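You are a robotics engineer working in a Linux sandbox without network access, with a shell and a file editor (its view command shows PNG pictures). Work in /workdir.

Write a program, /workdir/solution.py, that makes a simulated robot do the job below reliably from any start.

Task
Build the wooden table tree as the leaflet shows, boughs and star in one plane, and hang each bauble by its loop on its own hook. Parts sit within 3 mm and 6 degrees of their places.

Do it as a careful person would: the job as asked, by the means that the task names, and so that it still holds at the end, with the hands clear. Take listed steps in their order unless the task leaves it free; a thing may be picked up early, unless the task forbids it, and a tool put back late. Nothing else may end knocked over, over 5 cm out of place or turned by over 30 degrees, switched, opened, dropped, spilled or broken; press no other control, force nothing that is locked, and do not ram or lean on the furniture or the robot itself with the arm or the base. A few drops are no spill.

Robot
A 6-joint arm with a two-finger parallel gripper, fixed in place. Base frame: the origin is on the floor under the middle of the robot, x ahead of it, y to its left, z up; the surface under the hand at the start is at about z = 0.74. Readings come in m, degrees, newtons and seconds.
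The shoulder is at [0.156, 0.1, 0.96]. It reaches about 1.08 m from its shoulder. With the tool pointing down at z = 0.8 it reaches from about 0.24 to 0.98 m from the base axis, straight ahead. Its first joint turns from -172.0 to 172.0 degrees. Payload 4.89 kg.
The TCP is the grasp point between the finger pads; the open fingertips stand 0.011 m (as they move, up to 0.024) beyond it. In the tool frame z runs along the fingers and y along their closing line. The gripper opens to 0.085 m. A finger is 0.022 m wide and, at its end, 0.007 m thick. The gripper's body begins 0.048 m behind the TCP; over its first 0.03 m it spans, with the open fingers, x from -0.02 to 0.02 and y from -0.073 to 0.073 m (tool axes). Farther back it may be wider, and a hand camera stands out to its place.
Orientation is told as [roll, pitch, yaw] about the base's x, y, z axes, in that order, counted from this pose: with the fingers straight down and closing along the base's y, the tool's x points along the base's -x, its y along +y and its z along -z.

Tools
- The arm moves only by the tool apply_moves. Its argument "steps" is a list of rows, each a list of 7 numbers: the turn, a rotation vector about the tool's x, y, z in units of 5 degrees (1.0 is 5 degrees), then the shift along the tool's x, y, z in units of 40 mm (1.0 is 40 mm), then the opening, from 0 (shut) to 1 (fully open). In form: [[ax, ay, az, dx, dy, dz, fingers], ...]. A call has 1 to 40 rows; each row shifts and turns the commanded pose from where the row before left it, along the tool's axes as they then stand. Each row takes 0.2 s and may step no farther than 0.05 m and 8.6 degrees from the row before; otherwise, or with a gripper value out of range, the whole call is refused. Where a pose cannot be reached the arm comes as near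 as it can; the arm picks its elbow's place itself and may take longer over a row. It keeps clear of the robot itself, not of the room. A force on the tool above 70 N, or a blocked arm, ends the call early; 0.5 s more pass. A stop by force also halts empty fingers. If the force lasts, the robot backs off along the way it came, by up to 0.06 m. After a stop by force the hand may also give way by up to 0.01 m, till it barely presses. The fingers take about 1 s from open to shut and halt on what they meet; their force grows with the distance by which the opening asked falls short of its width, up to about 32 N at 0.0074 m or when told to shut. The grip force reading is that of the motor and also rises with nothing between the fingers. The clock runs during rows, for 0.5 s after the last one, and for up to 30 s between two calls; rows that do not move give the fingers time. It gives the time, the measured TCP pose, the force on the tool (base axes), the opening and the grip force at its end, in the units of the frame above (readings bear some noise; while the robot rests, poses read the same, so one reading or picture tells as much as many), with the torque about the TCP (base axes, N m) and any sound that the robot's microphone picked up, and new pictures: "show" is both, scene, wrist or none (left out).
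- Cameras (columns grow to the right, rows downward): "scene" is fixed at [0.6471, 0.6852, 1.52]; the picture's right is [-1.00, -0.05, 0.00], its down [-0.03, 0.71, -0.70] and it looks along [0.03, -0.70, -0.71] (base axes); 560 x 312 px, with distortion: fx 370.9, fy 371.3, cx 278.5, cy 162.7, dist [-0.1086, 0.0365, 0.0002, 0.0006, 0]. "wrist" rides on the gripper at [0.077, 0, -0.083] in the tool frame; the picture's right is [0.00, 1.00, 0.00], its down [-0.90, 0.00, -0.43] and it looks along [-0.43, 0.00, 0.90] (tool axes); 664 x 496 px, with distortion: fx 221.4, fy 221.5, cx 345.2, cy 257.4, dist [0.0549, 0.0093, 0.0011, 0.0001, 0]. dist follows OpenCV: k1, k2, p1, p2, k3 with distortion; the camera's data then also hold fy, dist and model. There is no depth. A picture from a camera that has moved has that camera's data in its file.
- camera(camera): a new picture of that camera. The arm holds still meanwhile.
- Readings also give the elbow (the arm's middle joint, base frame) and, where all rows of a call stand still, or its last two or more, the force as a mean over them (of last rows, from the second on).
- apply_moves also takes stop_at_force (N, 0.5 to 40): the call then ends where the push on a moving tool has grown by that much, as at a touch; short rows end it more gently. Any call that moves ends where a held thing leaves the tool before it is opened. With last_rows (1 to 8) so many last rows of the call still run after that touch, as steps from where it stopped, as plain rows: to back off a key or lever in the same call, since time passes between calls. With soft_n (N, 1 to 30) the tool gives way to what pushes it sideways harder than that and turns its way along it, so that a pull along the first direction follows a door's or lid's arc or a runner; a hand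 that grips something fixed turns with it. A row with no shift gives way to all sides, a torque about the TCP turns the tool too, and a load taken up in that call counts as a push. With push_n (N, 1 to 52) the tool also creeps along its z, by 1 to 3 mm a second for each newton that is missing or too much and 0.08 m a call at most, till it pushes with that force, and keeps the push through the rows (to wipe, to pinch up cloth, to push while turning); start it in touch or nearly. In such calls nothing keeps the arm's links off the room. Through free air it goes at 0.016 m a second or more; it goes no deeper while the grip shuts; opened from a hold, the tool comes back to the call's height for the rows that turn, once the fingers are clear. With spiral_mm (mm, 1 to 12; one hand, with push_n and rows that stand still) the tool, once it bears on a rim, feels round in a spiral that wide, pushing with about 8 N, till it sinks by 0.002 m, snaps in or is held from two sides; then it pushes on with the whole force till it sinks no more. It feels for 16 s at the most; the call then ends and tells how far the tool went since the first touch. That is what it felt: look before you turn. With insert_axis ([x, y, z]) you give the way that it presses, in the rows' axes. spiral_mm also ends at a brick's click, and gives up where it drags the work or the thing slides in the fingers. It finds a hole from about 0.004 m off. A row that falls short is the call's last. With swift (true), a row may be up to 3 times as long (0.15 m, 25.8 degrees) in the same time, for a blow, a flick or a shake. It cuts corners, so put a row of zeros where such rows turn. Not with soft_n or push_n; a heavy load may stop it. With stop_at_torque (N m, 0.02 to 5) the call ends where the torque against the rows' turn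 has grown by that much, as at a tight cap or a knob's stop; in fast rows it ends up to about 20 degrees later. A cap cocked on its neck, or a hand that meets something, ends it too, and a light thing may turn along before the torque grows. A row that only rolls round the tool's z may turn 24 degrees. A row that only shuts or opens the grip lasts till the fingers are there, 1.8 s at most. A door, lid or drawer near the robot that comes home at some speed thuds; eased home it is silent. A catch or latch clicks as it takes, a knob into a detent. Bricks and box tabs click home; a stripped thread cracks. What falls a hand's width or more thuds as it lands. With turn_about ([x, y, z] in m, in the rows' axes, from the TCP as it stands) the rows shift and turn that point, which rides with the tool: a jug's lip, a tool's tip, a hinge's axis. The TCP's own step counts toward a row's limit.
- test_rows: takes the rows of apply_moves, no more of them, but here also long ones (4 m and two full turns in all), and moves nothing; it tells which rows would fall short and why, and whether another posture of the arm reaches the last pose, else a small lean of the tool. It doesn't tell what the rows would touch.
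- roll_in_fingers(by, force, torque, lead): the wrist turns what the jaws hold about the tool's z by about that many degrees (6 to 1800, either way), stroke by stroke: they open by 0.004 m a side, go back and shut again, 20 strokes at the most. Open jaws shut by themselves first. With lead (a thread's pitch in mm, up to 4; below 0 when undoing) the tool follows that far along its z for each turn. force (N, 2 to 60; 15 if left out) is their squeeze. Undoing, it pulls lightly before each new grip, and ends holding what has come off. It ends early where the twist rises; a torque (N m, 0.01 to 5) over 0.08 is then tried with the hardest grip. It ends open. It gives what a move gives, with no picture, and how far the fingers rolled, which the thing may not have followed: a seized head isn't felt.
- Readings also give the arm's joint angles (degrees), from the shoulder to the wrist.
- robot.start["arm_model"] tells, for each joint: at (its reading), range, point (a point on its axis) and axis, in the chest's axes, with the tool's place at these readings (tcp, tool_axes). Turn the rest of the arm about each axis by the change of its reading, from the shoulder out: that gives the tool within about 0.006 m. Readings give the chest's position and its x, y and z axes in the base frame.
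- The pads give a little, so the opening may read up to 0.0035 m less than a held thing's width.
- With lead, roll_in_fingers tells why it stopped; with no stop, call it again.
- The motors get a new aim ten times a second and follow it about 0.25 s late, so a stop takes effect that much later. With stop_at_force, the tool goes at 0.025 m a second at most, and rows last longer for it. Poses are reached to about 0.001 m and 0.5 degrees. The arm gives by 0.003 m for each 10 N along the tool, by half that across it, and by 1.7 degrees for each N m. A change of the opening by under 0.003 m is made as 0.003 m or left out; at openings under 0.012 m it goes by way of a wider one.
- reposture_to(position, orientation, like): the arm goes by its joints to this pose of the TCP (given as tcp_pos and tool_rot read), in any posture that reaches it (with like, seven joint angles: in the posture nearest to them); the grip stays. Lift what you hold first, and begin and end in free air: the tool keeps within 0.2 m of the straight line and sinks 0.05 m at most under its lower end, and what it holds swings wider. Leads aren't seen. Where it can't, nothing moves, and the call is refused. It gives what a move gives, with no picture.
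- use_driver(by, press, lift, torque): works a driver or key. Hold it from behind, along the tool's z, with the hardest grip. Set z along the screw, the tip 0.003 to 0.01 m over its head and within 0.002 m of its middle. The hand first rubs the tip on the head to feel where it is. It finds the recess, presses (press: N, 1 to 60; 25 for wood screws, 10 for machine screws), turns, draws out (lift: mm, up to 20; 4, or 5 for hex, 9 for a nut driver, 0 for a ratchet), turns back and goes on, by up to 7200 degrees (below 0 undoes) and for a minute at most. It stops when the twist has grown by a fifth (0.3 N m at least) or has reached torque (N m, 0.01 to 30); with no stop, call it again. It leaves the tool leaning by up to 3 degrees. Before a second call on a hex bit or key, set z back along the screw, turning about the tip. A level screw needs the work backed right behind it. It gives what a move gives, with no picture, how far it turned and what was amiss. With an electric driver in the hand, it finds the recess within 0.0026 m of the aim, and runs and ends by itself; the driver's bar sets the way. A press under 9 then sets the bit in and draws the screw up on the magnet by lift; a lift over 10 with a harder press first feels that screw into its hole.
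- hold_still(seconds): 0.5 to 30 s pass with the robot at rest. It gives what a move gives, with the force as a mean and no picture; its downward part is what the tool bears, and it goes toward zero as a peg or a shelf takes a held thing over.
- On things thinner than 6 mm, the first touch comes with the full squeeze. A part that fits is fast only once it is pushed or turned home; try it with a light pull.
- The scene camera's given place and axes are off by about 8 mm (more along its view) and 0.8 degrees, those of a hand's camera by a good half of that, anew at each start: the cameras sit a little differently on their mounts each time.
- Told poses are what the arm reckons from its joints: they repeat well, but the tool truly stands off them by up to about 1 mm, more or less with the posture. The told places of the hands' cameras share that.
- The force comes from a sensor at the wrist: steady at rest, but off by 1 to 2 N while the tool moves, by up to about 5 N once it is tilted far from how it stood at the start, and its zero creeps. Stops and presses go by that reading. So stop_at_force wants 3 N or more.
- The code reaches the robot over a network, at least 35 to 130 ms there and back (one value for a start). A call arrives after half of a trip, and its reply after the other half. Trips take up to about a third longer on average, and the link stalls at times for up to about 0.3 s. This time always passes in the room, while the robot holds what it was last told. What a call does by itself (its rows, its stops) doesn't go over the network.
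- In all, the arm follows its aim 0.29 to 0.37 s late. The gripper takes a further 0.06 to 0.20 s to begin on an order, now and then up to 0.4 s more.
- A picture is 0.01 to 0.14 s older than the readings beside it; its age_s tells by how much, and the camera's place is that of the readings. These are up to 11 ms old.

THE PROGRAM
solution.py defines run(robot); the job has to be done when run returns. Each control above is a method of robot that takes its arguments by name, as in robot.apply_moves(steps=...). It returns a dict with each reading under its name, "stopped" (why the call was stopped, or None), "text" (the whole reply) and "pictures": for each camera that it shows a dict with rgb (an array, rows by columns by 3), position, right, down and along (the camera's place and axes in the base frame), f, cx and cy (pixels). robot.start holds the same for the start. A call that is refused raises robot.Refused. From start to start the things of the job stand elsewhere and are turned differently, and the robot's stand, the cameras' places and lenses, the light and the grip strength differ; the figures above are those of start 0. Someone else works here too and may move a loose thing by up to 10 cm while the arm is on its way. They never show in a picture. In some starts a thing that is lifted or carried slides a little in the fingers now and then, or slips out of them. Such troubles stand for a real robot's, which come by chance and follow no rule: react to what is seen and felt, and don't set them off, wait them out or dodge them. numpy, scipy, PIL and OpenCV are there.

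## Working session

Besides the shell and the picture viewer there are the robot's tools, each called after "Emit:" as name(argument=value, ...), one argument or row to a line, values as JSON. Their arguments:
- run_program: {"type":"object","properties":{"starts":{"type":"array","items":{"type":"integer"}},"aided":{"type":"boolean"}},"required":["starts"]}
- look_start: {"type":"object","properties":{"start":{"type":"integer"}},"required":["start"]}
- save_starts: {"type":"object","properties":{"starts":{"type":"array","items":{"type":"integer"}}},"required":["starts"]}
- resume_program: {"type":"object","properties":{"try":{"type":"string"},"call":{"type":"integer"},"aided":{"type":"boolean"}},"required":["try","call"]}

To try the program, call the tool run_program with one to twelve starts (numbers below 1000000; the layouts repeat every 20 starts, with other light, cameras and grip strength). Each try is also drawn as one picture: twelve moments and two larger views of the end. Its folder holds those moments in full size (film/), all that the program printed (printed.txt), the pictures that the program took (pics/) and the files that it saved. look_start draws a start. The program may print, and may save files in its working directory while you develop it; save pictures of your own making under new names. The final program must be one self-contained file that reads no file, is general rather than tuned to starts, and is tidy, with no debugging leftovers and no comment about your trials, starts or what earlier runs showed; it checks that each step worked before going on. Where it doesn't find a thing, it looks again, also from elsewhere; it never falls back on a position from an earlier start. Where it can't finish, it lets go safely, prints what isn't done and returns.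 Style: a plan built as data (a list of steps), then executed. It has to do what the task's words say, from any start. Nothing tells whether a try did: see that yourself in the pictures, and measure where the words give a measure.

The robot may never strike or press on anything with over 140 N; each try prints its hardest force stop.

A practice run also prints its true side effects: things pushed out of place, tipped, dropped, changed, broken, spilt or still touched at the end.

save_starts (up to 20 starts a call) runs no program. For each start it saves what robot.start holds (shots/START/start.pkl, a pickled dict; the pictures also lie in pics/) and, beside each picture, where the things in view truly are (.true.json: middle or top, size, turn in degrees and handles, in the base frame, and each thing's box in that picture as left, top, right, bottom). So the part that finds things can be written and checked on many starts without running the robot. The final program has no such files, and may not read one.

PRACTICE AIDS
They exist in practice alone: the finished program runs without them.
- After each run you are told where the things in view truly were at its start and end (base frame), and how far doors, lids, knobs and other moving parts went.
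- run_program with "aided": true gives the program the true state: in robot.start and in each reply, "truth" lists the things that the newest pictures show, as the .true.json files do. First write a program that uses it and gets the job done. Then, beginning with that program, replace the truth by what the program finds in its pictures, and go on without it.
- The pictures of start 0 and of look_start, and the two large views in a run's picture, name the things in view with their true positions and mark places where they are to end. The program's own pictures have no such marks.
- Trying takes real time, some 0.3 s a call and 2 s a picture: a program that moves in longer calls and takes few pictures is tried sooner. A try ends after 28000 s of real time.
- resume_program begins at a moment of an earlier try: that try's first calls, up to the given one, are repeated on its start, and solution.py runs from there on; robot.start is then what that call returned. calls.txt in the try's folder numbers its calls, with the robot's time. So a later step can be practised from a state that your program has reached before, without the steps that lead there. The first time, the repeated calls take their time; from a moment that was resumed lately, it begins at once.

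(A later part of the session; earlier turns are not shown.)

```bash
cd /workdir && cat src/d_calibration.py src/d_finding.py src/e_room.py src/f_arm.py
```

```text
# ---------------------------------------------------------------- how the hand camera sits on its mount

def features(view):
    grey = cv2.cvtColor(view.image.astype(np.uint8), cv2.COLOR_RGB2GRAY)
    spots, marks = cv2.SIFT_create(contrastThreshold=0.02, enable_precise_upscale=True).detectAndCompute(grey, None)
    if len(spots) < 2:
        return np.zeros((0, 3)), marks
    rays = view.rays([spot.pt for spot in spots])
    keep = (np.array([spot.size for spot in spots]) < 9) & view.sees(view.eye + 0.5 * rays)
    return rays[keep] @ view.camera[:3, :3], marks[keep]


def calibrate(views):
    """The mount under which rays to the same spot from different views meet, and those spots."""
    found, pairs, rays = [features(view) for view in views], [], []
    for (i, (rays_i, marks_i)), (j, (rays_j, marks_j)) in itertools.combinations(enumerate(found), 2):
        if min(len(rays_i), len(rays_j)) > 1 and norm(views[i].eye - views[j].eye) > 0.03:
            for best, second in cv2.BFMatcher().knnMatch(marks_i, marks_j, k=2):
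                if best.distance < 0.7 * second.distance:
                    pairs.append((i, j))
                    rays.append((rays_i[best.queryIdx], rays_j[best.trainIdx]))
    if len(pairs) < 50:
        raise Trouble("the pictures have too little in common to check the camera")
    pairs, rays, told = np.array(pairs), np.array(rays), np.array([view.told for view in views])

    def sights(x):
        cameras = (told @ pose(x[:3] * MM, x[3:]))[pairs]
        return cameras[:, :, :3, 3], np.einsum("nkij,nkj->nki", cameras[:, :, :3, :3], rays)

    def misses(x):
        eyes, ways = sights(x)
        normals = np.cross(unit(eyes[:, 1] - eyes[:, 0])[:, None], ways)
        miss = np.sum(normals[:, 0] * ways[:, 1], 1) / norm(normals.reshape(-1, 6))
        return np.r_[miss * views[0].focal[0], x / (40, 40, 40, 4, 4, 4)]

    x = np.zeros(6)
    for scale in (2.0, 0.6, 0.3):
        solved = least_squares(misses, x, loss="cauchy", f_scale=scale)
        x = solved.x
    eyes, ways = sights(x)
    across = np.cross(ways[:, 0], ways[:, 1])
    depth = np.sum(np.cross(eyes[:, 1] - eyes[:, 0], ways[:, 1]) * across, 1) / norm(across) ** 2
    sound = (np.abs(solved.fun[:-6]) < 0.6) & (depth > 0) & (norm(across) > 0.1)
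    return pose(x[:3] * MM, x[3:]), (eyes[:, 0] + depth[:, None] * ways[:, 0])[sound]


# ---------------------------------------------------------------- finding things on the table

CELL = 3 * MM


def background(values, most):
    """What is usual round each pixel, for values from 0 to the most."""
    return cv2.medianBlur(np.clip(values * 255 / most, 1, 255).astype(np.uint8), 61) * (most / 255)


def likeness(view, colour):
    """How much each pixel has of a colour, from 0 to 1."""
    red, green, blue = np.moveaxis(cv2.GaussianBlur(view.image, (0, 0), 0.8), 2, 0)
    total = red + green + blue + 30
    if colour == "dark":
        measure = (0.9 - total / background(total, 1020)) / 0.4
    elif colour == "brown":
        warmth, shade = (red - green) / total, np.clip((1.1 - total / background(total, 1020)) / 0.25, 0, 1)
        measure = np.minimum((warmth - background(warmth, 0.32)) / 0.04, 1) * shade * (red < 2.2 * green)
    elif colour == "silver":
        measure = (blue / total - background(blue / total, 0.64)) / 0.05 * (blue < red + 10) * (green < red + 10)
    else:
        measure = {"green": (green - red + 0.02 * total) / 0.08, "red": (red - 1.8 * green) / 0.15,
                   "blue": (blue - red + 0.04 * total) / 0.12,
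                   "gold": np.minimum(green - 1.8 * blue, 3 * green - 1.5 * red) / 0.1}[colour] / total
    return np.clip(measure, 0, 1).astype(np.float32)


def in_sight(view, height):
    """For each pixel, whether nothing known stands between the camera and this height."""
    pixels = np.stack(np.meshgrid(*(np.arange(2, side, 4) for side in view.size)), 2)
    clear = view.sees(view.at_height(pixels, height), border=0).reshape(pixels.shape[:2])
    return cv2.resize(cv2.erode(clear.astype(np.float32), np.ones((3, 3))), tuple(view.size))


def stencil(length, width, yaw):
    """Weighs what lies in a rectangle against what lies round it."""
    steps = np.arange(-round(length / 2 / CELL) - 6, round(length / 2 / CELL) + 7) * CELL
    along, across = np.moveaxis(np.abs(carry(upright((0, 0, 0), -yaw), np.dstack(np.meshgrid(steps, steps, [0])))), 2, 0)[:2]
    inside = (along <= length / 2) & (across <= width / 2)
    beyond = np.maximum(along - length / 2, across - width / 2)
    around = (beyond > 4 * MM) & (beyond < 15 * MM)
    kernel = inside / inside.sum() - around / around.sum()
    if length > 3 * width:
        ends = around & (across <= width / 2)
        kernel -= 0.5 * ends / ends.sum()
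    return kernel.astype(np.float32)


def spots(views, colour, heights, length, width, around, reach):
    """Where the views agree on a patch of this colour and size at these heights: (score, x, y, yaw), best first."""
    steps = np.arange(-reach, reach, CELL)
    x, y = np.meshgrid(around[0] + steps, around[1] + steps)
    total, count = np.zeros(x.shape, np.float32), np.zeros(x.shape, np.float32)
    for view in views:
        picture = np.dstack([likeness(view, colour), in_sight(view, min(heights))])
        for height in heights:
            points = np.dstack([x, y, np.full(x.shape, height)])
            like, clear = np.moveaxis(view.colours(view.project(points), picture, cv2.INTER_LINEAR), 2, 0)
            weight = clear * view.frames(points) / len(heights)
            total += like * weight
            count += weight
    plan = total / (count + 0.2)
    yaws = np.arange(0, 180, 6) if length > 1.5 * width else [0]
    scores = np.array([cv2.filter2D(plan, -1, stencil(length, width, yaw)) for yaw in yaws])
    best = scores.max(0)
    peaks = np.argwhere((best >= cv2.dilate(best, np.ones((11, 11), np.uint8))) & (best > 0.08))
    return sorted(((best[i, j], x[i, j], y[i, j], yaws[scores[:, i, j].argmax()]) for i, j in peaks), reverse=True)


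@dataclasses.dataclass(frozen=True)
class Kind:
    """A sort of part. It shows its colour at some heights over its origin, in a patch of some length and width."""
    shape: Shape
    colour: str
    heights: tuple
    patch: tuple
    turns: tuple = (0,)  # the yaws to try beside the patch's own
    period: int = 180  # the turn after which it looks the same
    width: float = 0.0  # between the fingers
    merit: float = 1.35  # what colour and edges must add up to
    slack: tuple = (5, 5, 0.3, 0, 0, 5)  # how far off it may stand once it has been found
    middle: float = 0.0  # the height of its middle over its origin
    fallen_patch: tuple = ()
    rests: tuple = ()  # how it may lie after a fall, a long patch along x: a tilt, and a spin about its own z


def find(kind, views, around, reach, level, tries=5, sure=True):
    """The likeliest thing of a kind that stands at this level near a place, or None; sure tells if the camera is checked."""
    best, best_merit = None, kind.merit
    patches = spots(views, kind.colour, level + np.array(kind.heights), *kind.patch, around, reach)
    for score, x, y, yaw in patches[:tries]:
        for turn in kind.turns:
            found = fit(kind.shape, upright((x, y, level), yaw + turn), views, (8, 8, 0 if sure else 6, 0, 0, 15))
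            if found.support + score > best_merit:
                best, best_merit = found.pose, found.support + score
    return best


def sightings(kind, views, levels, around, reach):
    """Where a fallen thing of a kind may lie, best first: poses on the surface under it, with x along its patch."""
    found = [(score, upright((x, y, level), yaw)) for level in levels
             for score, x, y, yaw in spots(views, kind.colour, [level + 0.015], *kind.fallen_patch, around, reach)]
    distinct = []
    for score, T in sorted(found, key=lambda sighting: -sighting[0]):
        if score > 0.2 and all(apart(T, other)[0] > 0.05 for other in distinct):
            distinct.append(T)
    return distinct


def fit_fallen(kind, views, spot):
    """How a thing of a kind lies at a spot where it has been sighted."""
    shape, middle = kind.shape, shifted(spot, 0.015 * Z)
    yaws = (0, 180) if kind.fallen_patch[0] > 1.5 * kind.fallen_patch[1] else range(0, 360, 12)
    starts = [resting(shape, middle @ pose(turn=yaw * Z) @ pose(turn=tilt) @ pose(-kind.middle * Z, spin * Z), spot[2, 3])
              for yaw in yaws for tilt, spin in kind.rests]
    along = 12 + 0.2 * kind.fallen_patch[0] / MM
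    spans = (np.arange(-along, along, 4), np.arange(-6, 7, 2), np.arange(-3, 16, 3), 0, np.arange(-10, 11, 5), (-4, 0, 4))
    if shape.ball:
        ball = best_fit(BALL, scan(BALL, [middle], views, (*[np.arange(-12, 13, 2)] * 3, 0, 0, 0)), views, (3, 3, 3, 0, 0, 0)).pose
        starts, spans, middle = [shifted(T, (ball - T)[:3, 3]) for T in starts], np.zeros(6), ball
    return best_fit(shape, scan(shape, starts, views, spans, middle, 24), views, (2, 2, 2, 10, 10, 10), (4, 3, 2, 2), middle)


def find_leaflet(points, foot):
    """The middle of the leaflet's front edge, from spots in space of which most are print on it."""
    points = points[(np.abs(points[:, 2] - TABLE - 0.14) < 0.13) & (norm(points[:, :2] - foot[:2]) < 0.6)]
    setback = (points[:, 2] - TABLE) * math.tan(math.radians(LEAFLET_LEAN))
    most, best = 30, None
    for yaw in range(360):
        ahead = points @ heading(yaw + 90) - setback
        near = np.abs(ahead[:, None] - ahead[::max(1, len(ahead) // 40)]) < 0.004
        if near.size and near.sum(0).max() > most:
            on = near[:, near.sum(0).argmax()]
            ends = np.percentile(points[on] @ heading(yaw), (1, 99))
            most, best = on.sum(), upright(ends.mean() * heading(yaw) + ahead[on].mean() * heading(yaw + 90) + TABLE * Z, yaw)
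    return best


def find_board(views, around, reach):
    """The board under which the coloured things stand as they are packed; the star is at its +y end."""
    seen = {colour: np.array(spots(views, colour, [TABLE + height], size, size, around, reach)[:10]).reshape(-1, 4)
            for colour, height, size in (("red", 0.036, 0.022), ("blue", 0.036, 0.022), ("gold", 0.07, 0.02))}
    slots = [(seen[colour], np.array([x, y, 0.0])) for colour, x, y in PACKING if colour in seen and len(seen[colour])]
    best, best_merit = None, 1.5
    for (seen_a, a), (seen_b, b) in itertools.combinations(slots, 2):
        for p, q in itertools.product(seen_a[:, 1:3], seen_b[:, 1:3]):
            if abs(norm(q - p) - norm(b - a)) < 0.008:
                board = upright((*p, TABLE), azimuth(q - p) - azimuth(b - a)) @ pose(-a)
                merit = sum(np.max(them[:, 0] * np.exp(-(norm(them[:, 1:3] - carry(board, slot)[:2]) / 0.01) ** 2))
                            for them, slot in slots)
                if merit > best_merit:
                    best, best_merit = board, merit
    return None if best is None else fit(BOARD, best, views, (4, 4, 0, 0, 0, 3)).pose


# ---------------------------------------------------------------- where the arm can go

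SHOULDER = np.array([0.06, 0.0, 0.96])  # on the first joint's axis
UPPER_ARM, FOREARM, SIDE_STEP, WRIST_LINK, HAND_LENGTH = 0.425, 0.392, 0.134, 0.1, 0.242
JOINT_LOW = np.array([-106.5, -90, 11, -63, 22, -171])  # the first keeps the forearm off the stand's mast
JOINT_HIGH = np.array([168, 110, 155, 245, 145, 171])
JOINT_SPARE = np.array([0.5, 2, 3, 3, 3, 8])  # what a plan leaves for corrections
MAST = (20, -13)  # with the first joint above and the second below these, the elbow meets the mast
WRIST_NEAREST = 0.26  # to the first joint's axis
LINK_SIZES = np.array([(62, 62, 260), (52, 60, 52), (52, 52, 70)]) * MM
CLUTTER = 0.11  # how high the things stand that the job has no use for
ROOMY = 0.03  # gaps wider than this are not worked out


def bearing(place):
    return azimuth(place - SHOULDER)


def posture(poses):
    """For each tool pose: the joint angles, and the poses of the forearm and the two wrist housings."""
    x, y, z, place = np.moveaxis(poses[:, :3], 2, 0)
    wrist = place - HAND_LENGTH * z - SHOULDER
    swing = np.arctan2(wrist[:, 1], wrist[:, 0]) - np.arcsin(np.minimum(SIDE_STEP / norm(wrist[:, :2]), 1))
    out = np.c_[np.cos(swing), np.sin(swing), 0 * swing]
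    side = np.cross(Z, out)
    link = unit(np.cross(z, side))
    end = wrist - WRIST_LINK * link - SIDE_STEP * side
    bend = np.arccos(np.clip((norm(end) ** 2 - UPPER_ARM ** 2 - FOREARM ** 2) / (2 * UPPER_ARM * FOREARM), -1, 1))
    lift = (np.arctan2(np.sum(end * out, 1), end[:, 2])
            - np.arctan2(FOREARM * np.sin(bend), UPPER_ARM + FOREARM * np.cos(bend)))
    elbow = UPPER_ARM * (np.sin(lift)[:, None] * out + np.cos(lift)[:, None] * Z)
    joints = np.c_[swing, lift, bend, lift + bend - np.arctan2(-link[:, 2], np.sum(link * out, 1)),
                   np.arccos(np.sum(z * side, 1)), np.arctan2(np.sum(y * link, 1), -np.sum(x * link, 1))]
    links = np.tile(np.eye(4), (len(poses), 3, 1, 1))
    for i, (middle, along) in enumerate((((elbow + end) / 2, unit(end - elbow)),
                                         (end + 0.09 * side, link), (end + SIDE_STEP * side, link))):
        links[:, i, :3] = np.stack([np.cross(side, along), side, along, SHOULDER + middle], 2)
    return np.degrees(joints), links


def separation(A, a, B, b):
    """A lower bound for the gaps between pairs of boxes with these poses and half sizes."""
    u, v = A[:, :3, :3], B[:, :3, :3]
    rows_u, rows_v = u.swapaxes(1, 2), v.swapaxes(1, 2)
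    crossed = np.cross(rows_u[:, :, None], rows_v[:, None]).reshape(-1, 9, 3)
    axes = np.concatenate([rows_u, rows_v, unit(crossed)], 1)
    between_middles = np.abs(axes @ (A - B)[:, :3, 3:])
    return (between_middles - np.abs(axes @ u) @ a[..., None] - np.abs(axes @ v) @ b[..., None]).max((1, 2))


class Room:
    """Tells how near the arm, the hand and its load come to a list of (shape, pose) pairs."""

    def __init__(self, things, spare=0.0):
        self.low, self.high = JOINT_LOW + spare * JOINT_SPARE, JOINT_HIGH - spare * JOINT_SPARE
        self.boxes = np.array([T @ box for shape, T in things for box, _ in shape.bulk])
        self.sizes = np.array([size for shape, _ in things for _, size in shape.bulk])

    def gaps(self, poses, gap, load=None):
        """The narrowest gap at each tool pose; below zero where the arm cannot take it."""
        return self.all_gaps(poses, gap, load).min(1)

    def leeway(self, poses):
        """What the joints have to spare at each tool pose, counting a degree as a gap of 0.01."""
        joints, _ = posture(poses)
        angles = np.c_[joints - self.low, self.high - joints, np.maximum(MAST[0] - joints[:, 0], joints[:, 1] - MAST[1])]
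        wrists = norm((poses[:, :3, 3] - HAND_LENGTH * poses[:, :3, 2] - SHOULDER)[:, :2])
        return np.minimum(angles.min(1) * 0.01, wrists - WRIST_NEAREST)

    def all_gaps(self, poses, gap, load):
        """A row for each tool pose: the gap to each box of the things, and last the joints' leeway."""
        poses = np.array(poses)
        _, links = posture(poses)
        bulk = hand_shape(round(gap, 3)).bulk + ([(load[1] @ box, size) for box, size in load[0].bulk] if load else [])
        boxes = np.concatenate([links, poses[:, None] @ np.array([box for box, _ in bulk])], 1)
        sizes = np.r_[LINK_SIZES, [size for _, size in bulk]]
        offsets = np.einsum("pmoi,oij->pmoj", boxes[:, :, None, :3, 3] - self.boxes[:, :3, 3], self.boxes[:, :3, :3])
        rough = norm(np.maximum(np.abs(offsets) - self.sizes, 0)) - norm(sizes)[:, None]
        p, m, o = np.nonzero(rough < ROOMY)
        gaps = np.full((len(poses), len(self.boxes)), ROOMY)
        np.minimum.at(gaps, (p, o), separation(boxes[p, m], sizes[m], self.boxes[o], self.sizes[o]))
        return np.c_[gaps, self.leeway(poses)]


def line(A, B, stride=0.02, turn=6.0):
    """Poses from A straight to B, turning the way round that the wrist allows."""
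    joints, _ = posture(np.array([A, B]))
    swivel = np.diff(joints[:, 0] - joints[:, 5])[0]
    distance, angle = apart(A, B)
    swivel *= angle > 45 or abs(swivel) > 180
    rest = turn_of(upright((0, 0, 0), -swivel) @ B @ inverse(A))
    count = max(1, math.ceil(max(distance / stride, (abs(swivel) + norm(rest)) / turn)))
    shares = np.arange(1, count + 1)[:, None] / count
    poses = np.tile(A, (count, 1, 1))
    turns = Rotation.from_rotvec(shares * swivel * Z, degrees=True) * Rotation.from_rotvec(shares * rest, degrees=True)
    poses[:, :3, :3] = turns.as_matrix() @ A[:3, :3]
    poses[:, :3, 3] += shares * (B - A)[:3, 3]
    return poses


def path(*stops, stride=0.02):
    return np.concatenate([stops[:1]] + [line(A, B, stride) for A, B in zip(stops, stops[1:])])


def waypoints(end):
    """Poses by way of which to get to or from a pose, each with whether it is close to being straight above it."""
    outward = (end[:3, 3] - SHOULDER) * (1, 1, 0)
    bases = [end, end @ pose((0, 0, -0.06))] + [shifted(end, 0.05 * heading(yaw_of(end) + turn)) for turn in (0, 90, 180, 270)]
    bases += [shifted(end, -0.5 * max(norm(outward) - 0.5, 0.1) * unit(outward))]
    bases += [upright(SHOULDER, turn) @ pose(-SHOULDER) @ shifted(end, 0.55 * unit(outward) - outward) for turn in (0, -25, 25)]
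    return [(shifted(base, (z - base[2, 3]) * Z), norm((base - end)[:2, 3]) < 0.07) for base in bases
            for z in [base[2, 3]] + [z for z in (0.91, 0.96, 1.03, 1.1, 1.17) if z > base[2, 3] + 0.02]]


def route(things, start, goal, gap, load):
    """The stops of a short and roomy way between two tool poses, or None.

    Low down it only rises from the start and sinks to the goal, since not all on the table is known.
    """
    room = Room([(TABLETOP, pose((0, 0, TABLE + CLUTTER)))] + things)
    nodes, columns = [start, goal], [0, 1]
    for column, end in enumerate((start, goal)):
        for node, above in waypoints(end)[1:]:
            nodes.append(node)
            columns.append(column if above else None)
    gaps, places = room.all_gaps(nodes, gap, load), np.array(nodes)[:, :3, 3]
    gaps[np.not_equal(columns, None), 0] = ROOMY
    usable = np.flatnonzero(np.all(gaps > np.minimum(gaps[:2].min(0), 4 * MM) - MM, 1))

    def tightness(i, j):
        """The detour that it is worth to avoid this leg. It may be close to what its start or goal is close to."""
        poses = line(nodes[i], nodes[j])
        away = np.maximum(norm(poses[:, None, :3, 3] - places[:2]) - 0.06, 0)
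        wanted = np.min(gaps[:2] - MM + 0.1 * away[..., None], 1)
        distance, angle = apart(nodes[i], nodes[j])
        low = columns[i] == columns[j] is not None or (distance < 0.12 and angle < 20 and j == 1)
        found, wanted = room.all_gaps(poses, gap, load)[:, int(low):], wanted[:, int(low):]
        if np.any(found < np.minimum(wanted, 4 * MM)):
            return math.inf
        return 30 * max(np.max(np.minimum(wanted, 0.025) - found), 0)

    queue, reached = [(0.0, 0.0, True, [0])], set()
    while queue and gaps[1].min() > 0:
        estimate, length, checked, way = heapq.heappop(queue)
        if way[-1] in reached:
            continue
        if not checked:
            extra = tightness(*way[-2:])
            if extra < math.inf:
                heapq.heappush(queue, (estimate + extra, length + extra, True, way))
        elif way[-1] == 1:
            return [nodes[i] for i in way[1:]]
        else:
            reached.add(way[-1])
            for i in usable:
                further = length + 0.03 + norm(places[i] - places[way[-1]])
                heapq.heappush(queue, (further + 1.3 * norm(places[i] - places[1]), further, False, way + [i]))
    return None


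# ---------------------------------------------------------------- moving

FULLY_OPEN = 0.085
TOUCH = 3.5  # newtons


class Arm:
    """The robot's calls, in terms of poses; view is the hand camera's latest picture."""

    def __init__(self, robot):
        self.robot, self.mount, self.opening = robot, np.eye(4), FULLY_OPEN
        self.read(robot.start)

    def read(self, reply):
        self.reply, self.gap = reply, reply["finger_gap"]
        self.stopped = reply["stopped"] or next((key for key in reply if key.startswith("out of reach")), None)
        self.pose = pose(reply["tcp_pos"])
        turn = Rotation.from_euler("xyz", reply["tool_rot"], degrees=True)
        self.pose[:3, :3] = turn.as_matrix() @ np.diag([-1.0, 1.0, -1.0])
        if "wrist" in reply.get("pictures", {}):
            self.view = View(reply["pictures"]["wrist"], self.mount, self.pose, self.gap)

    @property
    def opening_now(self):
        """The gap that the fingers have or are about to have."""
        return self.opening or self.gap

    def move(self, *stops, stride=0.04, rest=0, show=None, **options):
        """Goes straight from stop to stop, then rests for some rows; tells whether nothing stopped it."""
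        poses = [self.pose]
        for stop in stops:
            poses += [poses[-1]] * (len(poses) > 1) + list(line(poses[-1], stop, stride, turn=8.0))
        poses += [poses[-1]] * rest
        steps = [inverse(A) @ B for A, B in zip(poses, poses[1:])]
        rows = [[*(turn_of(step) / 5).tolist(), *(step[:3, 3] / 0.04).tolist(), self.opening / FULLY_OPEN]
                for step in steps]
        for first in range(0, len(rows), 40):
            if show and first + 40 >= len(rows):
                options["show"] = show
            try:
                self.read(self.robot.apply_moves(steps=rows[first:first + 40], **options))
            except self.robot.Refused as refusal:
                raise Trouble(f"a move was refused: {refusal}") from refusal
            if self.stopped:
                return False
        return True

    def go(self, *stops, **options):
        """A move through free air."""
        if not self.move(*stops, **options):
            raise Trouble(self.stopped)

    def feel(self, *stops, stride, force=TOUCH, **options):
        """A move that ends at a touch; tells whether it got all the way."""
        if not self.move(*stops, stride=stride, stop_at_force=force, **options) and "force" not in self.stopped:
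            raise Trouble(self.stopped)
        return not self.stopped

    def look(self, *stops, stride=0.04):
        self.go(*stops, stride=stride, rest=2, show="wrist")
        return self.view

    def fingers(self, opening):
        self.opening = opening
        self.move(rest=2)
```

```bash
cd /workdir && cat src/g_plan.py src/h_bench.py
```

```text
# ---------------------------------------------------------------- the plan

BOUGH_HALVES = {"long bough": 112, "medium bough": 80, "short bough": 48}
BAUBLE_BOUGHS = {"red": "long bough", "silver": "medium bough", "blue": "short bough"}
HANGING = HOOK[1][1] * MM + 1.9 * MM - LOOP_RADIUS - LOOP_HEIGHT  # a hung ball's height over its bough's underside

KINDS = {
    "foot": Kind(FOOT, "dark", (FOOT_HEIGHT,), (0.018, 0.018), (0, 45), 90, merit=1.5),
    "trunk": Kind(TRUNK, "brown", (0.035, 0.055, 0.085, 0.115, 0.145), (0.014, 0.014), (0, 30, 60), 90, 0.016, 1.05,
                  slack=(4, 4, 0, 0.7, 0.7, 5), middle=0.13, fallen_patch=(0.26, 0.014), rests=((92 * Y, 0),)),
    "star": Kind(STAR, "gold", (0.04, 0.05), (0.04, 0.014), (0, -25, 25), 180, 0.014, 1.25,
                 slack=(5, 5, 0.4, 0.5, 0.5, 6), middle=0.04, fallen_patch=(0.034, 0.034), rests=((90 * X, 0), (0 * X, 0))),
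    **{name: Kind(bough_shape(half, hole), "green", (0.017,), (2 * half * MM, BOUGH_WIDTH), width=BOUGH_WIDTH,
                  middle=0.017, fallen_patch=(2 * half * MM, BOUGH_WIDTH), rests=((0 * X, 0), (90 * X, 0), (180 * X, 0)))
       for (name, half), hole in zip(BOUGH_HALVES.items(), (16.8, 12.8, 8.8))},
    **{f"{colour} bauble {number}": Kind(BAUBLE, colour, (0.0,), (0.022, 0.022), (0, 60, 120), 180, 0.028, 1.0,
                                         slack=(4, 4, 0.7, 4, 4, 15), fallen_patch=(0.022, 0.022),
                                         rests=tuple((tilt * Y, spin) for tilt in range(12, 111, 14) for spin in (0, 45, 90, 135)))
       for colour in BAUBLE_BOUGHS for number in (1, 2)},
}


@dataclasses.dataclass(frozen=True)
class Step:
    """Bring a part to a place in the frame of what takes it: "seat" it, "hang" it or "lay" it back."""
    action: str
    part: str
    onto: str
    place: tuple
    top: float = 0.0  # the height in that frame above which it is free
    mouth: float = 0.0  # the height from which on it is a close fit
    yaw: float = 0.0
    ground: tuple = ()  # the corners of the ground that the job's things take up, in that frame


PLAN = [
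    Step("seat", "trunk", "foot", (0, 0, FOOT_FLOOR), FOOT_HEIGHT, FOOT_HEIGHT),
    Step("seat", "long bough", "trunk", (0, 0, 82 * MM), TRUNK_HEIGHT, 146 * MM),
    Step("seat", "medium bough", "trunk", (0, 0, 146 * MM), TRUNK_HEIGHT, 210 * MM),
    Step("seat", "short bough", "trunk", (0, 0, 210 * MM), TRUNK_HEIGHT, TRUNK_HEIGHT),
    Step("seat", "star", "trunk", (0, 0, 210 * MM + BOUGH_HEIGHT), TRUNK_HEIGHT, TRUNK_HEIGHT),
] + [
    Step("hang", f"{colour} bauble {number}", bough, (side * (BOUGH_HALVES[bough] + HOOK[1][0]) * MM, 0, HANGING))
    for colour, bough in BAUBLE_BOUGHS.items() for number, side in ((1, 1), (2, -1))
]


# ---------------------------------------------------------------- how to hold a part and bring it to its place

PADS = 12 * MM * Z  # the middle of the finger pads in the tool frame
PAD_HALF = 11 * MM
CAMERA = np.array([77, 0, -83]) * MM
FALLEN = 20  # a part that tilts by more than this does not stand
TWISTS = (0, -3, 3, -10, 10, -20, 20, -32, 32)  # by how much a bauble's loop may end askew on its hook
BATCH = 64  # how many poses are checked at a time


@dataclasses.dataclass(frozen=True)
class Grip:
    """A way to hold a part: the tool's pose in the part's frame, and the width between the fingers."""
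    cost: float
    tool: np.ndarray
    width: float


def pinching(point, yaw, lean, depth, width):
    """The tool pose that has a point well between the pads, and the fingertips no more than a depth below it."""
    inset = depth / (abs(math.sin(math.radians(lean))) + math.cos(math.radians(lean)))
    return tool_pose(point, yaw, lean) @ pose((np.sign(lean) * (inset - PAD_HALF), 0, inset - finger_reach(width)))


def standing_grips(kind):
    """(cost, tool pose in the part's frame) with the fingers closing along the part's y."""
    if kind.shape is TRUNK:
        return [((lean - 48) / 15, tool_pose((0, 0, 0.115), 0, lean)) for lean in (48, 56, 64)]
    if kind.shape is STAR:
        return [(abs(lean - 25) / 20, tool_pose((0, 0, 0.056), 0, lean)) for lean in (0, 12, 25, 37, 48)]
    ways = []
    for lean, back, roll in itertools.product(range(10, 56, 5), np.arange(0, 0.3 * kind.patch[0], 0.008), (0, -10, 10, -18, 18)):
        tips = pose((-back, 0, (2.5 + 0.5 * abs(roll)) * MM + PAD_HALF * math.sin(math.radians(lean))), roll * X)
        tool = tips @ tool_pose((0, 0, 0), 0, lean) @ pose(-finger_reach(kind.width) * Z)
        crowding = max(0.05 - norm(kind.shape.points - carry(tool, CAMERA)).min(), 0) / 0.02
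        ways.append((abs(lean - 28) / 25 + (back / 0.04) ** 2 + abs(roll) / 5 + crowding, tool))
    return ways


def fallen_grips(kind, T):
    """(cost, tool pose, width) for a wooden part that has fallen over.

    Trunk and star are taken so that the hand can stand them up. A bough is taken high, to be tipped back.
    """
    if kind.shape is TRUNK or kind.shape is STAR:
        height, depth, width = (0.115, 6 * MM, kind.width) if kind.shape is TRUNK else (STAR_ARMS, 5 * MM, STAR_SPAN)
        return [(abs(lean + 38) / 15, pinching(carry(T, height * Z), azimuth(T[:3, 2]), lean, depth, width), width)
                for lean in range(-46, -13, 8)]
    width, height = (BOUGH_HEIGHT, BOUGH_WIDTH) if tilt_of(T) < 135 else (BOUGH_WIDTH, BOUGH_HEIGHT)
    top = carry(T, kind.middle * Z) + height / 2 * Z
    ways = []
    for yaw, lean, roll in itertools.product((yaw_of(T), yaw_of(T) + 180), range(-45, 46, 15), (0, -10, 10, -18, 18)):
        tool = pinching((0, 0, 0), yaw, lean, (8 + 0.2 * abs(roll)) * MM, width)
        ways.append((abs(lean) / 15 + abs(roll) / 5, pose(top, roll * heading(yaw)) @ tool, width))
    return ways


def bauble_grips(kind, T):
    """(cost, tool pose, width); best is a hand that leans ahead under the loop, and looks through it."""
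    ways, standing = [], tilt_of(T) < 60
    ideals = [T @ tool_pose((0, 0, 0), yaw, 28) for yaw in (0, 180)]
    for yaw, lean in itertools.product(range(0, 360, 10), range(10, 56, 5) if standing else range(-50, 51, 10)):
        tool = pinching(T[:3, 3], yaw_of(T) + yaw, lean, BALL_RADIUS - BALL_SUNK - 1.5 * MM, kind.width)
        askew = max(abs(T[:3, 2] @ tool[:3, 1]) - 0.45, 0)  # a finger may then brush the loop
        ways.append((min(apart(tool, ideal)[1] for ideal in ideals) / 15 + 50 * askew, tool, kind.width))
    return ways


def grips(kind, T):
    """The ways to take a part that is at a pose."""
    if kind.shape is BAUBLE:
        ways = bauble_grips(kind, T)
    elif tilt_of(T) > FALLEN:
        ways = fallen_grips(kind, T)
    else:
        ways = [(cost, T @ pose(turn=yaw * Z) @ tool, kind.width)
                for cost, tool in standing_grips(kind) for yaw in range(0, 360, kind.period)]
    return [Grip(cost + awkwardness(tool), inverse(T) @ tool, width) for cost, tool, width in ways]


def awkwardness(tools):
    """A small cost that favours a hand which faces away from the robot."""
    return 0.05 * (1 + np.sum(unit(tools[..., :2, 0]) * unit(tools[..., :2, 3] - SHOULDER[:2]), -1))


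def squared(kind, held):
    """A part's pose in the tool frame once the fingers have pressed it straight between them."""
    if kind.shape is not BAUBLE:
        across = held[:3, np.abs(held[1, :3]).argmax()]
        held = pose(PADS, np.degrees(np.cross(across, np.sign(across[1]) * Y))) @ pose(-PADS) @ held
    return shifted(held, -carry(held, kind.middle * Z)[1] * Y)


def tippings(step):
    """(cost, pose) in which to put a bough down, so that it stands, falls upright or falls from its top onto its side.

    Only the ground between the job's things is known to be free for the bough's ends and for the leaning hand.
    """
    kind, edges = KINDS[step.part], ConvexHull(step.ground).equations
    asides = np.arange(-4, 5) * (0.03 if step.onto == "table" else 0.004)
    moves = list(itertools.product(asides, asides, range(0, 360, 15)))
    places = upright(step.place, step.yaw) @ np.array([upright((x, y, 0), yaw) for x, y, yaw in moves])
    changes = np.array([math.hypot(x, y) / 0.1 + abs(wrap(yaw, 180)) / 90 if step.onto == "table" else 1 + math.hypot(x, y) / 0.03
                        for x, y, yaw in moves])
    ways = []
    for roll in (0, -32, 32, -135, 135):
        ends = [(-kind.patch[0] / 2, 0, 0, 1), (kind.patch[0] / 2, 0, 0, 1), (0, np.sign(roll) * 0.12, 0, 1)]
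        strays = np.max(edges @ places[:, [0, 1, 3]] @ np.transpose(ends), (1, 2), initial=0)
        costs = (roll / 30) ** 2 + changes + (strays / 0.02) ** 2
        ways += zip(costs[strays < 0.08], places[strays < 0.08] @ resting(kind.shape, pose(turn=roll * X), 5 * MM))
    return ways


@functools.cache
def attitudes(step):
    """The ways a part may come to its place, cheapest first: their costs, and its poses in the frame of what takes it."""
    kind, home = KINDS[step.part], upright(step.place, step.yaw)
    if step.action == "hang":
        ways = []
        for side, twist, pitch, roll in itertools.product((0, 180), TWISTS, range(-20, 21, 10), range(-32, 33, 8)):
            yaw = twist + 0.06 * roll * pitch  # a bauble that is let go aslant both ways turns as it swings down
            about_loop = pose(LOOP_HEIGHT * Z, (side + yaw) * Z) @ pose(turn=roll * X) @ pose(turn=pitch * Y)
            cost = abs(twist) / 2.5 + (yaw / 15) ** 2 + (pitch / 14) ** 2 + (roll / 18) ** 2
            ways.append((cost, home @ about_loop @ pose(-LOOP_HEIGHT * Z)))
    elif step.action == "lay" and kind.shape is BAUBLE:
        ways = [(abs(wrap(yaw, 180)) / 45 + tilt / 8 + lift / 3, home @ pose(lift * MM * Z, tilt * heading(axis)) @ pose(turn=yaw * Z))
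                for yaw in range(0, 360, 15) for lift in (2, 6) for tilt in (0, 12, 24, 36, 55, 75, 100)
                for axis in range(0, 360, 45 if tilt else 360)]
    elif step.action == "lay" and step.part in BOUGH_HALVES:
        ways = tippings(step)
    else:
        ways = [(0.0, home @ pose(turn=yaw * Z)) for yaw in range(0, 360, kind.period)]
    return tuple(np.array(column) for column in zip(*sorted(ways, key=lambda way: way[0])))


def lead_in(step, attitude):
    """The part's poses from in front of its place into it, in the frame of what takes it."""
    if step.action != "hang":
        return [shifted(attitude, (step.top + 0.03 - step.place[2]) * Z), attitude]
    out = np.sign(step.place[0]) * X
    run, rise = (np.array(HOOK[2]) - HOOK[1]) * MM
    at_tip = shifted(attitude, run * out + (rise + LOOP_RADIUS - 1.9 * MM) * Z)
    threaded = shifted(attitude, -2 * MM * out + (LOOP_RADIUS - 1.4 * MM) * Z)
    return [shifted(at_tip, 0.02 * out + 2 * MM * Z), at_tip, threaded, shifted(attitude, -2 * MM * out + 1.5 * MM * Z)]


def backed_off(tool):
    return tool @ pose((0, 0, -0.06))


def hover(grasp, kind):
    """Where the open hand waits before it closes in on a part."""
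    return backed_off(grasp) if kind.shape is TRUNK or grasp[2, 0] > 0.05 else shifted(grasp, 0.05 * Z)


def opening_for(kind, width):
    return width + (0.014 if kind.shape is BAUBLE else 0.02)


def release_for(step, width):
    return width + 0.005 if step.action == "lay" else opening_for(KINDS[step.part], width)


def best_way(step, things, holds):
    """The cheapest (cost, grip, attitude) that is clear from the pick-up to the retreat, or None.

    things maps names to (shape, pose); if the part is not among them, it is in the hand already.
    """
    kind, frame, in_hand = KINDS[step.part], things[step.onto][1], step.part not in things
    room = Room([thing for name, thing in things.items() if name != step.part], 0.4 if in_hand else 1.0)
    beside = Room([thing for name, thing in things.items() if name not in (step.part, step.onto)])
    costs, arrivals = attitudes(step)
    tools = np.array([hold.tool if in_hand else inverse(squared(kind, inverse(hold.tool))) for hold in holds])
    ends = frame @ arrivals @ tools[:, None]

    @functools.cache
    def can_take(j):
        grasp = things[step.part][1] @ holds[j].tool
        return (room.gaps(path(hover(grasp, kind), grasp), opening_for(kind, holds[j].width)).min() > MM / 2
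                and room.gaps(path(grasp, shifted(grasp, 0.05 * Z)), holds[j].width).min() > MM / 2)

    @functools.cache
    def can_end(j, batch):
        poses = ends[j, batch * BATCH:][:BATCH]
        clear = (poses[:, 2, 2] < 0) & (room.leeway(poses) > MM)
        if clear.any():
            clear[clear] = room.gaps(poses[clear], holds[j].width) > MM
        return clear

    def can_bring(j, k, pivot=0):
        tool, width = tools[j] @ pose(PADS, pivot * Y) @ pose(-PADS), holds[j].width
        way = path(*[frame @ T @ tool for T in lead_in(step, arrivals[k])])
        return (room.gaps(path(way[-1], backed_off(way[-1])), release_for(step, width)).min() > MM
                and room.gaps(way, width).min() > MM
                and beside.gaps(pose(3 * MM * Z) @ way, width, (kind.shape, inverse(tool))).min() > MM)

    totals = np.array([hold.cost for hold in holds])[:, None] + costs + awkwardness(ends)
    best = None
    for j, k in zip(*np.unravel_index(np.argsort(totals, None), totals.shape)):
        if best and totals[j, k] > best[0]:
            break
        if (in_hand or can_take(j)) and can_end(j, k // BATCH)[k % BATCH] and can_bring(j, k):
            # it counts against a grip if it would not do after the part has swung a little in the fingers
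            tight = step.action == "seat" and not in_hand and not (can_bring(j, k, -9) and can_bring(j, k, 9))
            if not best or totals[j, k] + tight < best[0]:
                best = totals[j, k] + tight, holds[j], arrivals[k]
    return best


# ---------------------------------------------------------------- what is where

SEEN = 0.62  # the share of a thing's edges that the pictures must bear out
LOOKOUT = 1.15  # a height well above everything on the table
FOOT_VIEWS = ((-0.03, -0.14, 1.10, -50, 10), (-0.08, 0, 1.12, 25, 25), (0.03, 0.18, 1.12, -30, 15))
LEAFLET_VIEWS = ((-0.03, 0.13, 1.08, 0, 0), (-0.03, -0.13, 1.08, 0, 0), (-0.03, -0.12, 1.07, 65, 20), (-0.07, 0, 1.07, 0, 30),
                 (-0.03, 0.12, 1.07, -65, 20), (0, 0, 1.09, 100, -10), (0, 0, 1.09, -90, -10))  # ahead, left, z, yaw, lean
SIDES = (-50, 0, 50, -90, 90, 25, -25)  # from where to look at a place, in the order of choice


def is_seen(shape, found):
    return found.support > SEEN - 0.12 * (shape is BAUBLE)


def facing(T, *turns):
    """The sides from which to look at a thing: first those at these angles to its length."""
    return (*(wrap(yaw_of(T) - bearing(T[:3, 3]) + turn, 180) for turn in turns), *SIDES)


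class Bench:
    """Keeps track of the things on the table and in the hand, and moves the hand among them."""

    def __init__(self, robot):
        self.arm = Arm(robot)
        self.things = {"table": (TABLETOP, pose((0, 0, TABLE)))}
        self.carriers = collections.defaultdict(lambda: "table")  # what each thing rests on
        self.load = None  # the shape in the hand, with its pose in the tool frame

    def where(self, name):
        return self.things[name][1]

    def note(self, name, T, carrier="table"):
        self.things[name], self.carriers[name] = (KINDS[name].shape, T), carrier

    def put(self, name, T):
        """Notes a new pose for a thing, and takes along what rests on it."""
        change = T @ inverse(self.where(name))
        self.things[name] = (self.things[name][0], T)
        for other in self.things:
            if self.carriers[other] == name:
                self.put(other, change @ self.where(other))

    def base_of(self, name):
        return name if self.carriers[name] == "table" else self.base_of(self.carriers[name])

    def others(self, *names):
        return [thing for name, thing in self.things.items() if name not in names]

    def is_clear(self, *stops, margin=2 * MM):
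        return Room(self.others()).gaps(path(*stops), self.arm.opening_now, self.load).min() > margin

    def way_to(self, goal, margin=0.0):
        if self.is_clear(goal, margin=margin):
            return route(self.others(), self.arm.pose, goal, self.arm.opening_now, self.load)

    def look_from_first(self, goals, margin):
        """A list with the picture from the first of these poses that the arm can get to, if any."""
        stops = next(filter(None, (self.way_to(goal, margin) for goal in goals)), None)
        return [self.arm.look(*stops)] if stops else []

    def clear_way_to(self, goal):
        stops = self.way_to(goal)
        if stops is None:
            raise Trouble("there is no clear way")
        return stops

    def glances(self, middle, *asides):
        """Goes to a pose and takes pictures from beside it, as far as there is room."""
        stops, views = self.clear_way_to(middle), []
        for aside in asides:
            spots = [middle @ pose(aside * share * Y) for share in (1, 0.7, -1, 0.4)]
            views.append(self.arm.look(*stops, next((spot for spot in spots if self.is_clear(middle, spot)), middle)))
            stops = []
        return views

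    def peeks(self, middle, name, point):
        """Pictures from both sides of a pose, from where most of a thing shows round a point on it."""
        shape, T = self.things[name]

        def outlook(tool):
            view, = self.screened([self.arm.view.foreseen(tool, self.arm.opening_now)], name)
            index, _, _, weights = marks_in_sight(view, shape, T)
            return weights @ np.exp(-norm(shape.points[index] - point) / 0.04 - max(apart(middle, tool)[0], 0.045) / 0.12)

        views = []
        for side in (1, -1):
            spots = [shifted(middle @ pose((0, side * aside, -back)), up * Z)
                     for aside in (0.045, 0.02, 0.075) for back in (0, 0.03) for up in (0, 0.03, 0.06)]
            views += self.look_from_first(sorted(spots, key=outlook, reverse=True), 0.006)
        return views or self.glances(middle, 0.0)

    def views_from(self, frame, table):
        views = []
        for ahead, left, z, yaw, lean in table:
            goals = [frame @ tool_pose((ahead - back, left, z - frame[2, 3]), yaw, lean) for back in (0, 0.08)]
            views += self.look_from_first(goals, 0.015)
        return views

    def views_round(self, place, distance=0.28, sides=SIDES, count=3):
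        """Pictures of a place from the first of these sides that the arm can get to, looking past the load."""
        views = []
        for side in sides:
            goals = (tool_pose(place, bearing(place) + side, lean) @ pose((-0.05, aside, -distance - extra))
                     for extra in (0, 0.06, 0.12) for lean in (25, 10, 40) for aside in ((0.12, -0.12) if self.load else (0,)))
            if len(views) < count:
                views += self.look_from_first(goals, 0.02)
        return views

    def screened(self, views, *names):
        """The views with all but the named things in the way."""
        return [view.behind(*self.others(*names), *([(self.load[0], view.tool @ self.load[1])] if self.load else []))
                for view in views]

    def measure(self, name, views, slack, turns=(0,), height=0.0):
        """Fits a thing to the views near where it is thought to be; tells whether it is there.

        The slack is about a point at some height in the thing.
        """
        shape, T = self.things[name]
        about = upright(carry(T, height * Z), yaw_of(T))
        found = best_fit(shape, [T @ pose(turn=turn * Z) for turn in turns], self.screened(views, name), slack, about=about)
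        if is_seen(shape, found):
            self.put(name, found.pose)
        return is_seen(shape, found)

    def follow(self, name):
        """Looks for a thing that has been shifted with all it stands on; tells whether it was found."""
        base = self.base_of(name)
        T, group = self.where(base), [other for other in self.things if self.base_of(other) == base]
        whole = joined([(shape, inverse(T) @ P) for shape, P in map(self.things.get, group) if shape is not BAUBLE])
        views = self.screened(self.views_round(carry(T, whole.points[:, 2].max() / 2 * Z)), *group)
        shifts, about = np.arange(-114, 115, 3), upright(T[:3, 3], yaw_of(T))
        starts = [about @ pose(turn=turn * Z) @ inverse(about) @ T for turn in range(-20, 21, 5)]
        found = best_fit(whole, [T] + scan(whole, starts, views, (shifts, shifts, 0, 0, 0, 0), about, 16), views, (4, 4, 0.5, 0, 0, 4))
        if is_seen(whole, found) and not is_near(T, found.pose, 2 * MM, 1.5):
            self.put(base, found.pose)
        return is_seen(whole, found)

    def find_fallen(self, name, around):
        """Looks for a part that lies loose near a place, and notes it; tells whether it was found."""
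        kind, levels = KINDS[name], TABLE + np.array([0, BOARD_HEIGHT, FOOT_HEIGHT])
        length = kind.fallen_patch[0]
        for spot in sightings(kind, self.screened(self.views_round(np.r_[around[:2], TABLE])), levels, around, 0.35)[:3]:
            views = self.screened(self.views_round(spot[:3, 3], 0.08 + length / 2))
            for closer in sightings(kind, views, levels, spot[:3, 3], 0.05 + length / 2)[:1]:
                found = max((fit_fallen(kind, views, shifted(closer, -down * Z)) for down in {0, closer[2, 3] - TABLE}),
                            key=lambda one: one.support)
                lacks_loop = kind.shape is BAUBLE and not is_seen(BAUBLE, fit(LOOP, found.pose, views, (0, 0, 0, 2, 2, 2), (2, 2)))
                if found.support > SEEN and not lacks_loop:
                    self.note(name, found.pose)
                    return True
        return False

    def survey(self):
        """Finds the foot, checks the camera's mount on the leaflet's print, and finds the other things."""
        arm = self.arm
        scene, views = View(arm.reply["pictures"]["scene"]), [arm.view]
        arm.opening = 0.05
        arm.move(shifted(arm.pose, (LOOKOUT - arm.pose[2, 3]) * Z))
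        for swing in (0, 25, 50, 75, 10, -25, -50, -75):
            yaw = bearing(scene.at_height([scene.middle], TABLE)[0]) + swing
            views += self.views_from(upright(SHOULDER, yaw), [(0.47, 0, LOOKOUT, 0, 10)])
            foot = find(KINDS["foot"], views[-1:], SHOULDER + 0.55 * heading(yaw), 0.45, TABLE, sure=False)
            if foot is not None:
                break
        else:
            raise Trouble("the foot is nowhere to be seen")
        centre = np.r_[foot[:2, 3], TABLE]
        overview = [views[-1]] + self.views_from(upright(centre, bearing(centre)), FOOT_VIEWS)
        views += overview[1:]
        for sides in ((), (-60, 0, 60), (-100, 100, 30)):
            views += self.views_round(centre, 0.36, sides)
            leaflet = find_leaflet(calibrate(views)[1], centre)
            if leaflet is not None:
                break
        else:
            raise Trouble("the leaflet is nowhere to be seen")
        self.things["leaflet"] = (LEAFLET, leaflet)
        views += self.views_from(leaflet @ pose(turn=90 * Z), LEAFLET_VIEWS)
        arm.mount, points = calibrate(views)
        for view in views:
            view.camera = view.told @ arm.mount
        if (leaflet := find_leaflet(points, centre)) is not None:
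            self.things["leaflet"] = (LEAFLET, leaflet)
        for name in ("foot", "trunk", *BOUGH_HALVES, "board"):
            looks = itertools.chain([overview], (self.views_round(centre, 0.32, sides) for sides in (SIDES, SIDES[3:])))
            if not any(self.recognise(name, views, centre) for views in looks):
                raise Trouble(f"the {name} is nowhere to be seen")

    def recognise(self, name, views, around, reach=0.55):
        """Looks through the views for a thing as it is laid out, and notes it with all that comes with it."""
        if name == "board":
            T = find_board(views, around, reach)
        else:
            T = find(KINDS[name], views, around, reach, TABLE + HOLDER_FLOOR * (name == "trunk"), 8)
        if T is None:
            return False
        if name == "board":
            self.things[name] = (BOARD, T)
            for colour, x, y in PACKING:
                part = "star" if colour == "gold" else f"{colour} bauble {1 + (x > 0)}"
                self.note(part, T @ pose((x, y, BOARD_HEIGHT + (BALL_RADIUS - BALL_SUNK) * (part != "star"))), name)
        elif name == "trunk":
            self.things["holder"] = (HOLDER, shifted(T, -HOLDER_FLOOR * Z))
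            self.note(name, T, "holder")
        else:
            self.note(name, T)
        return True
```

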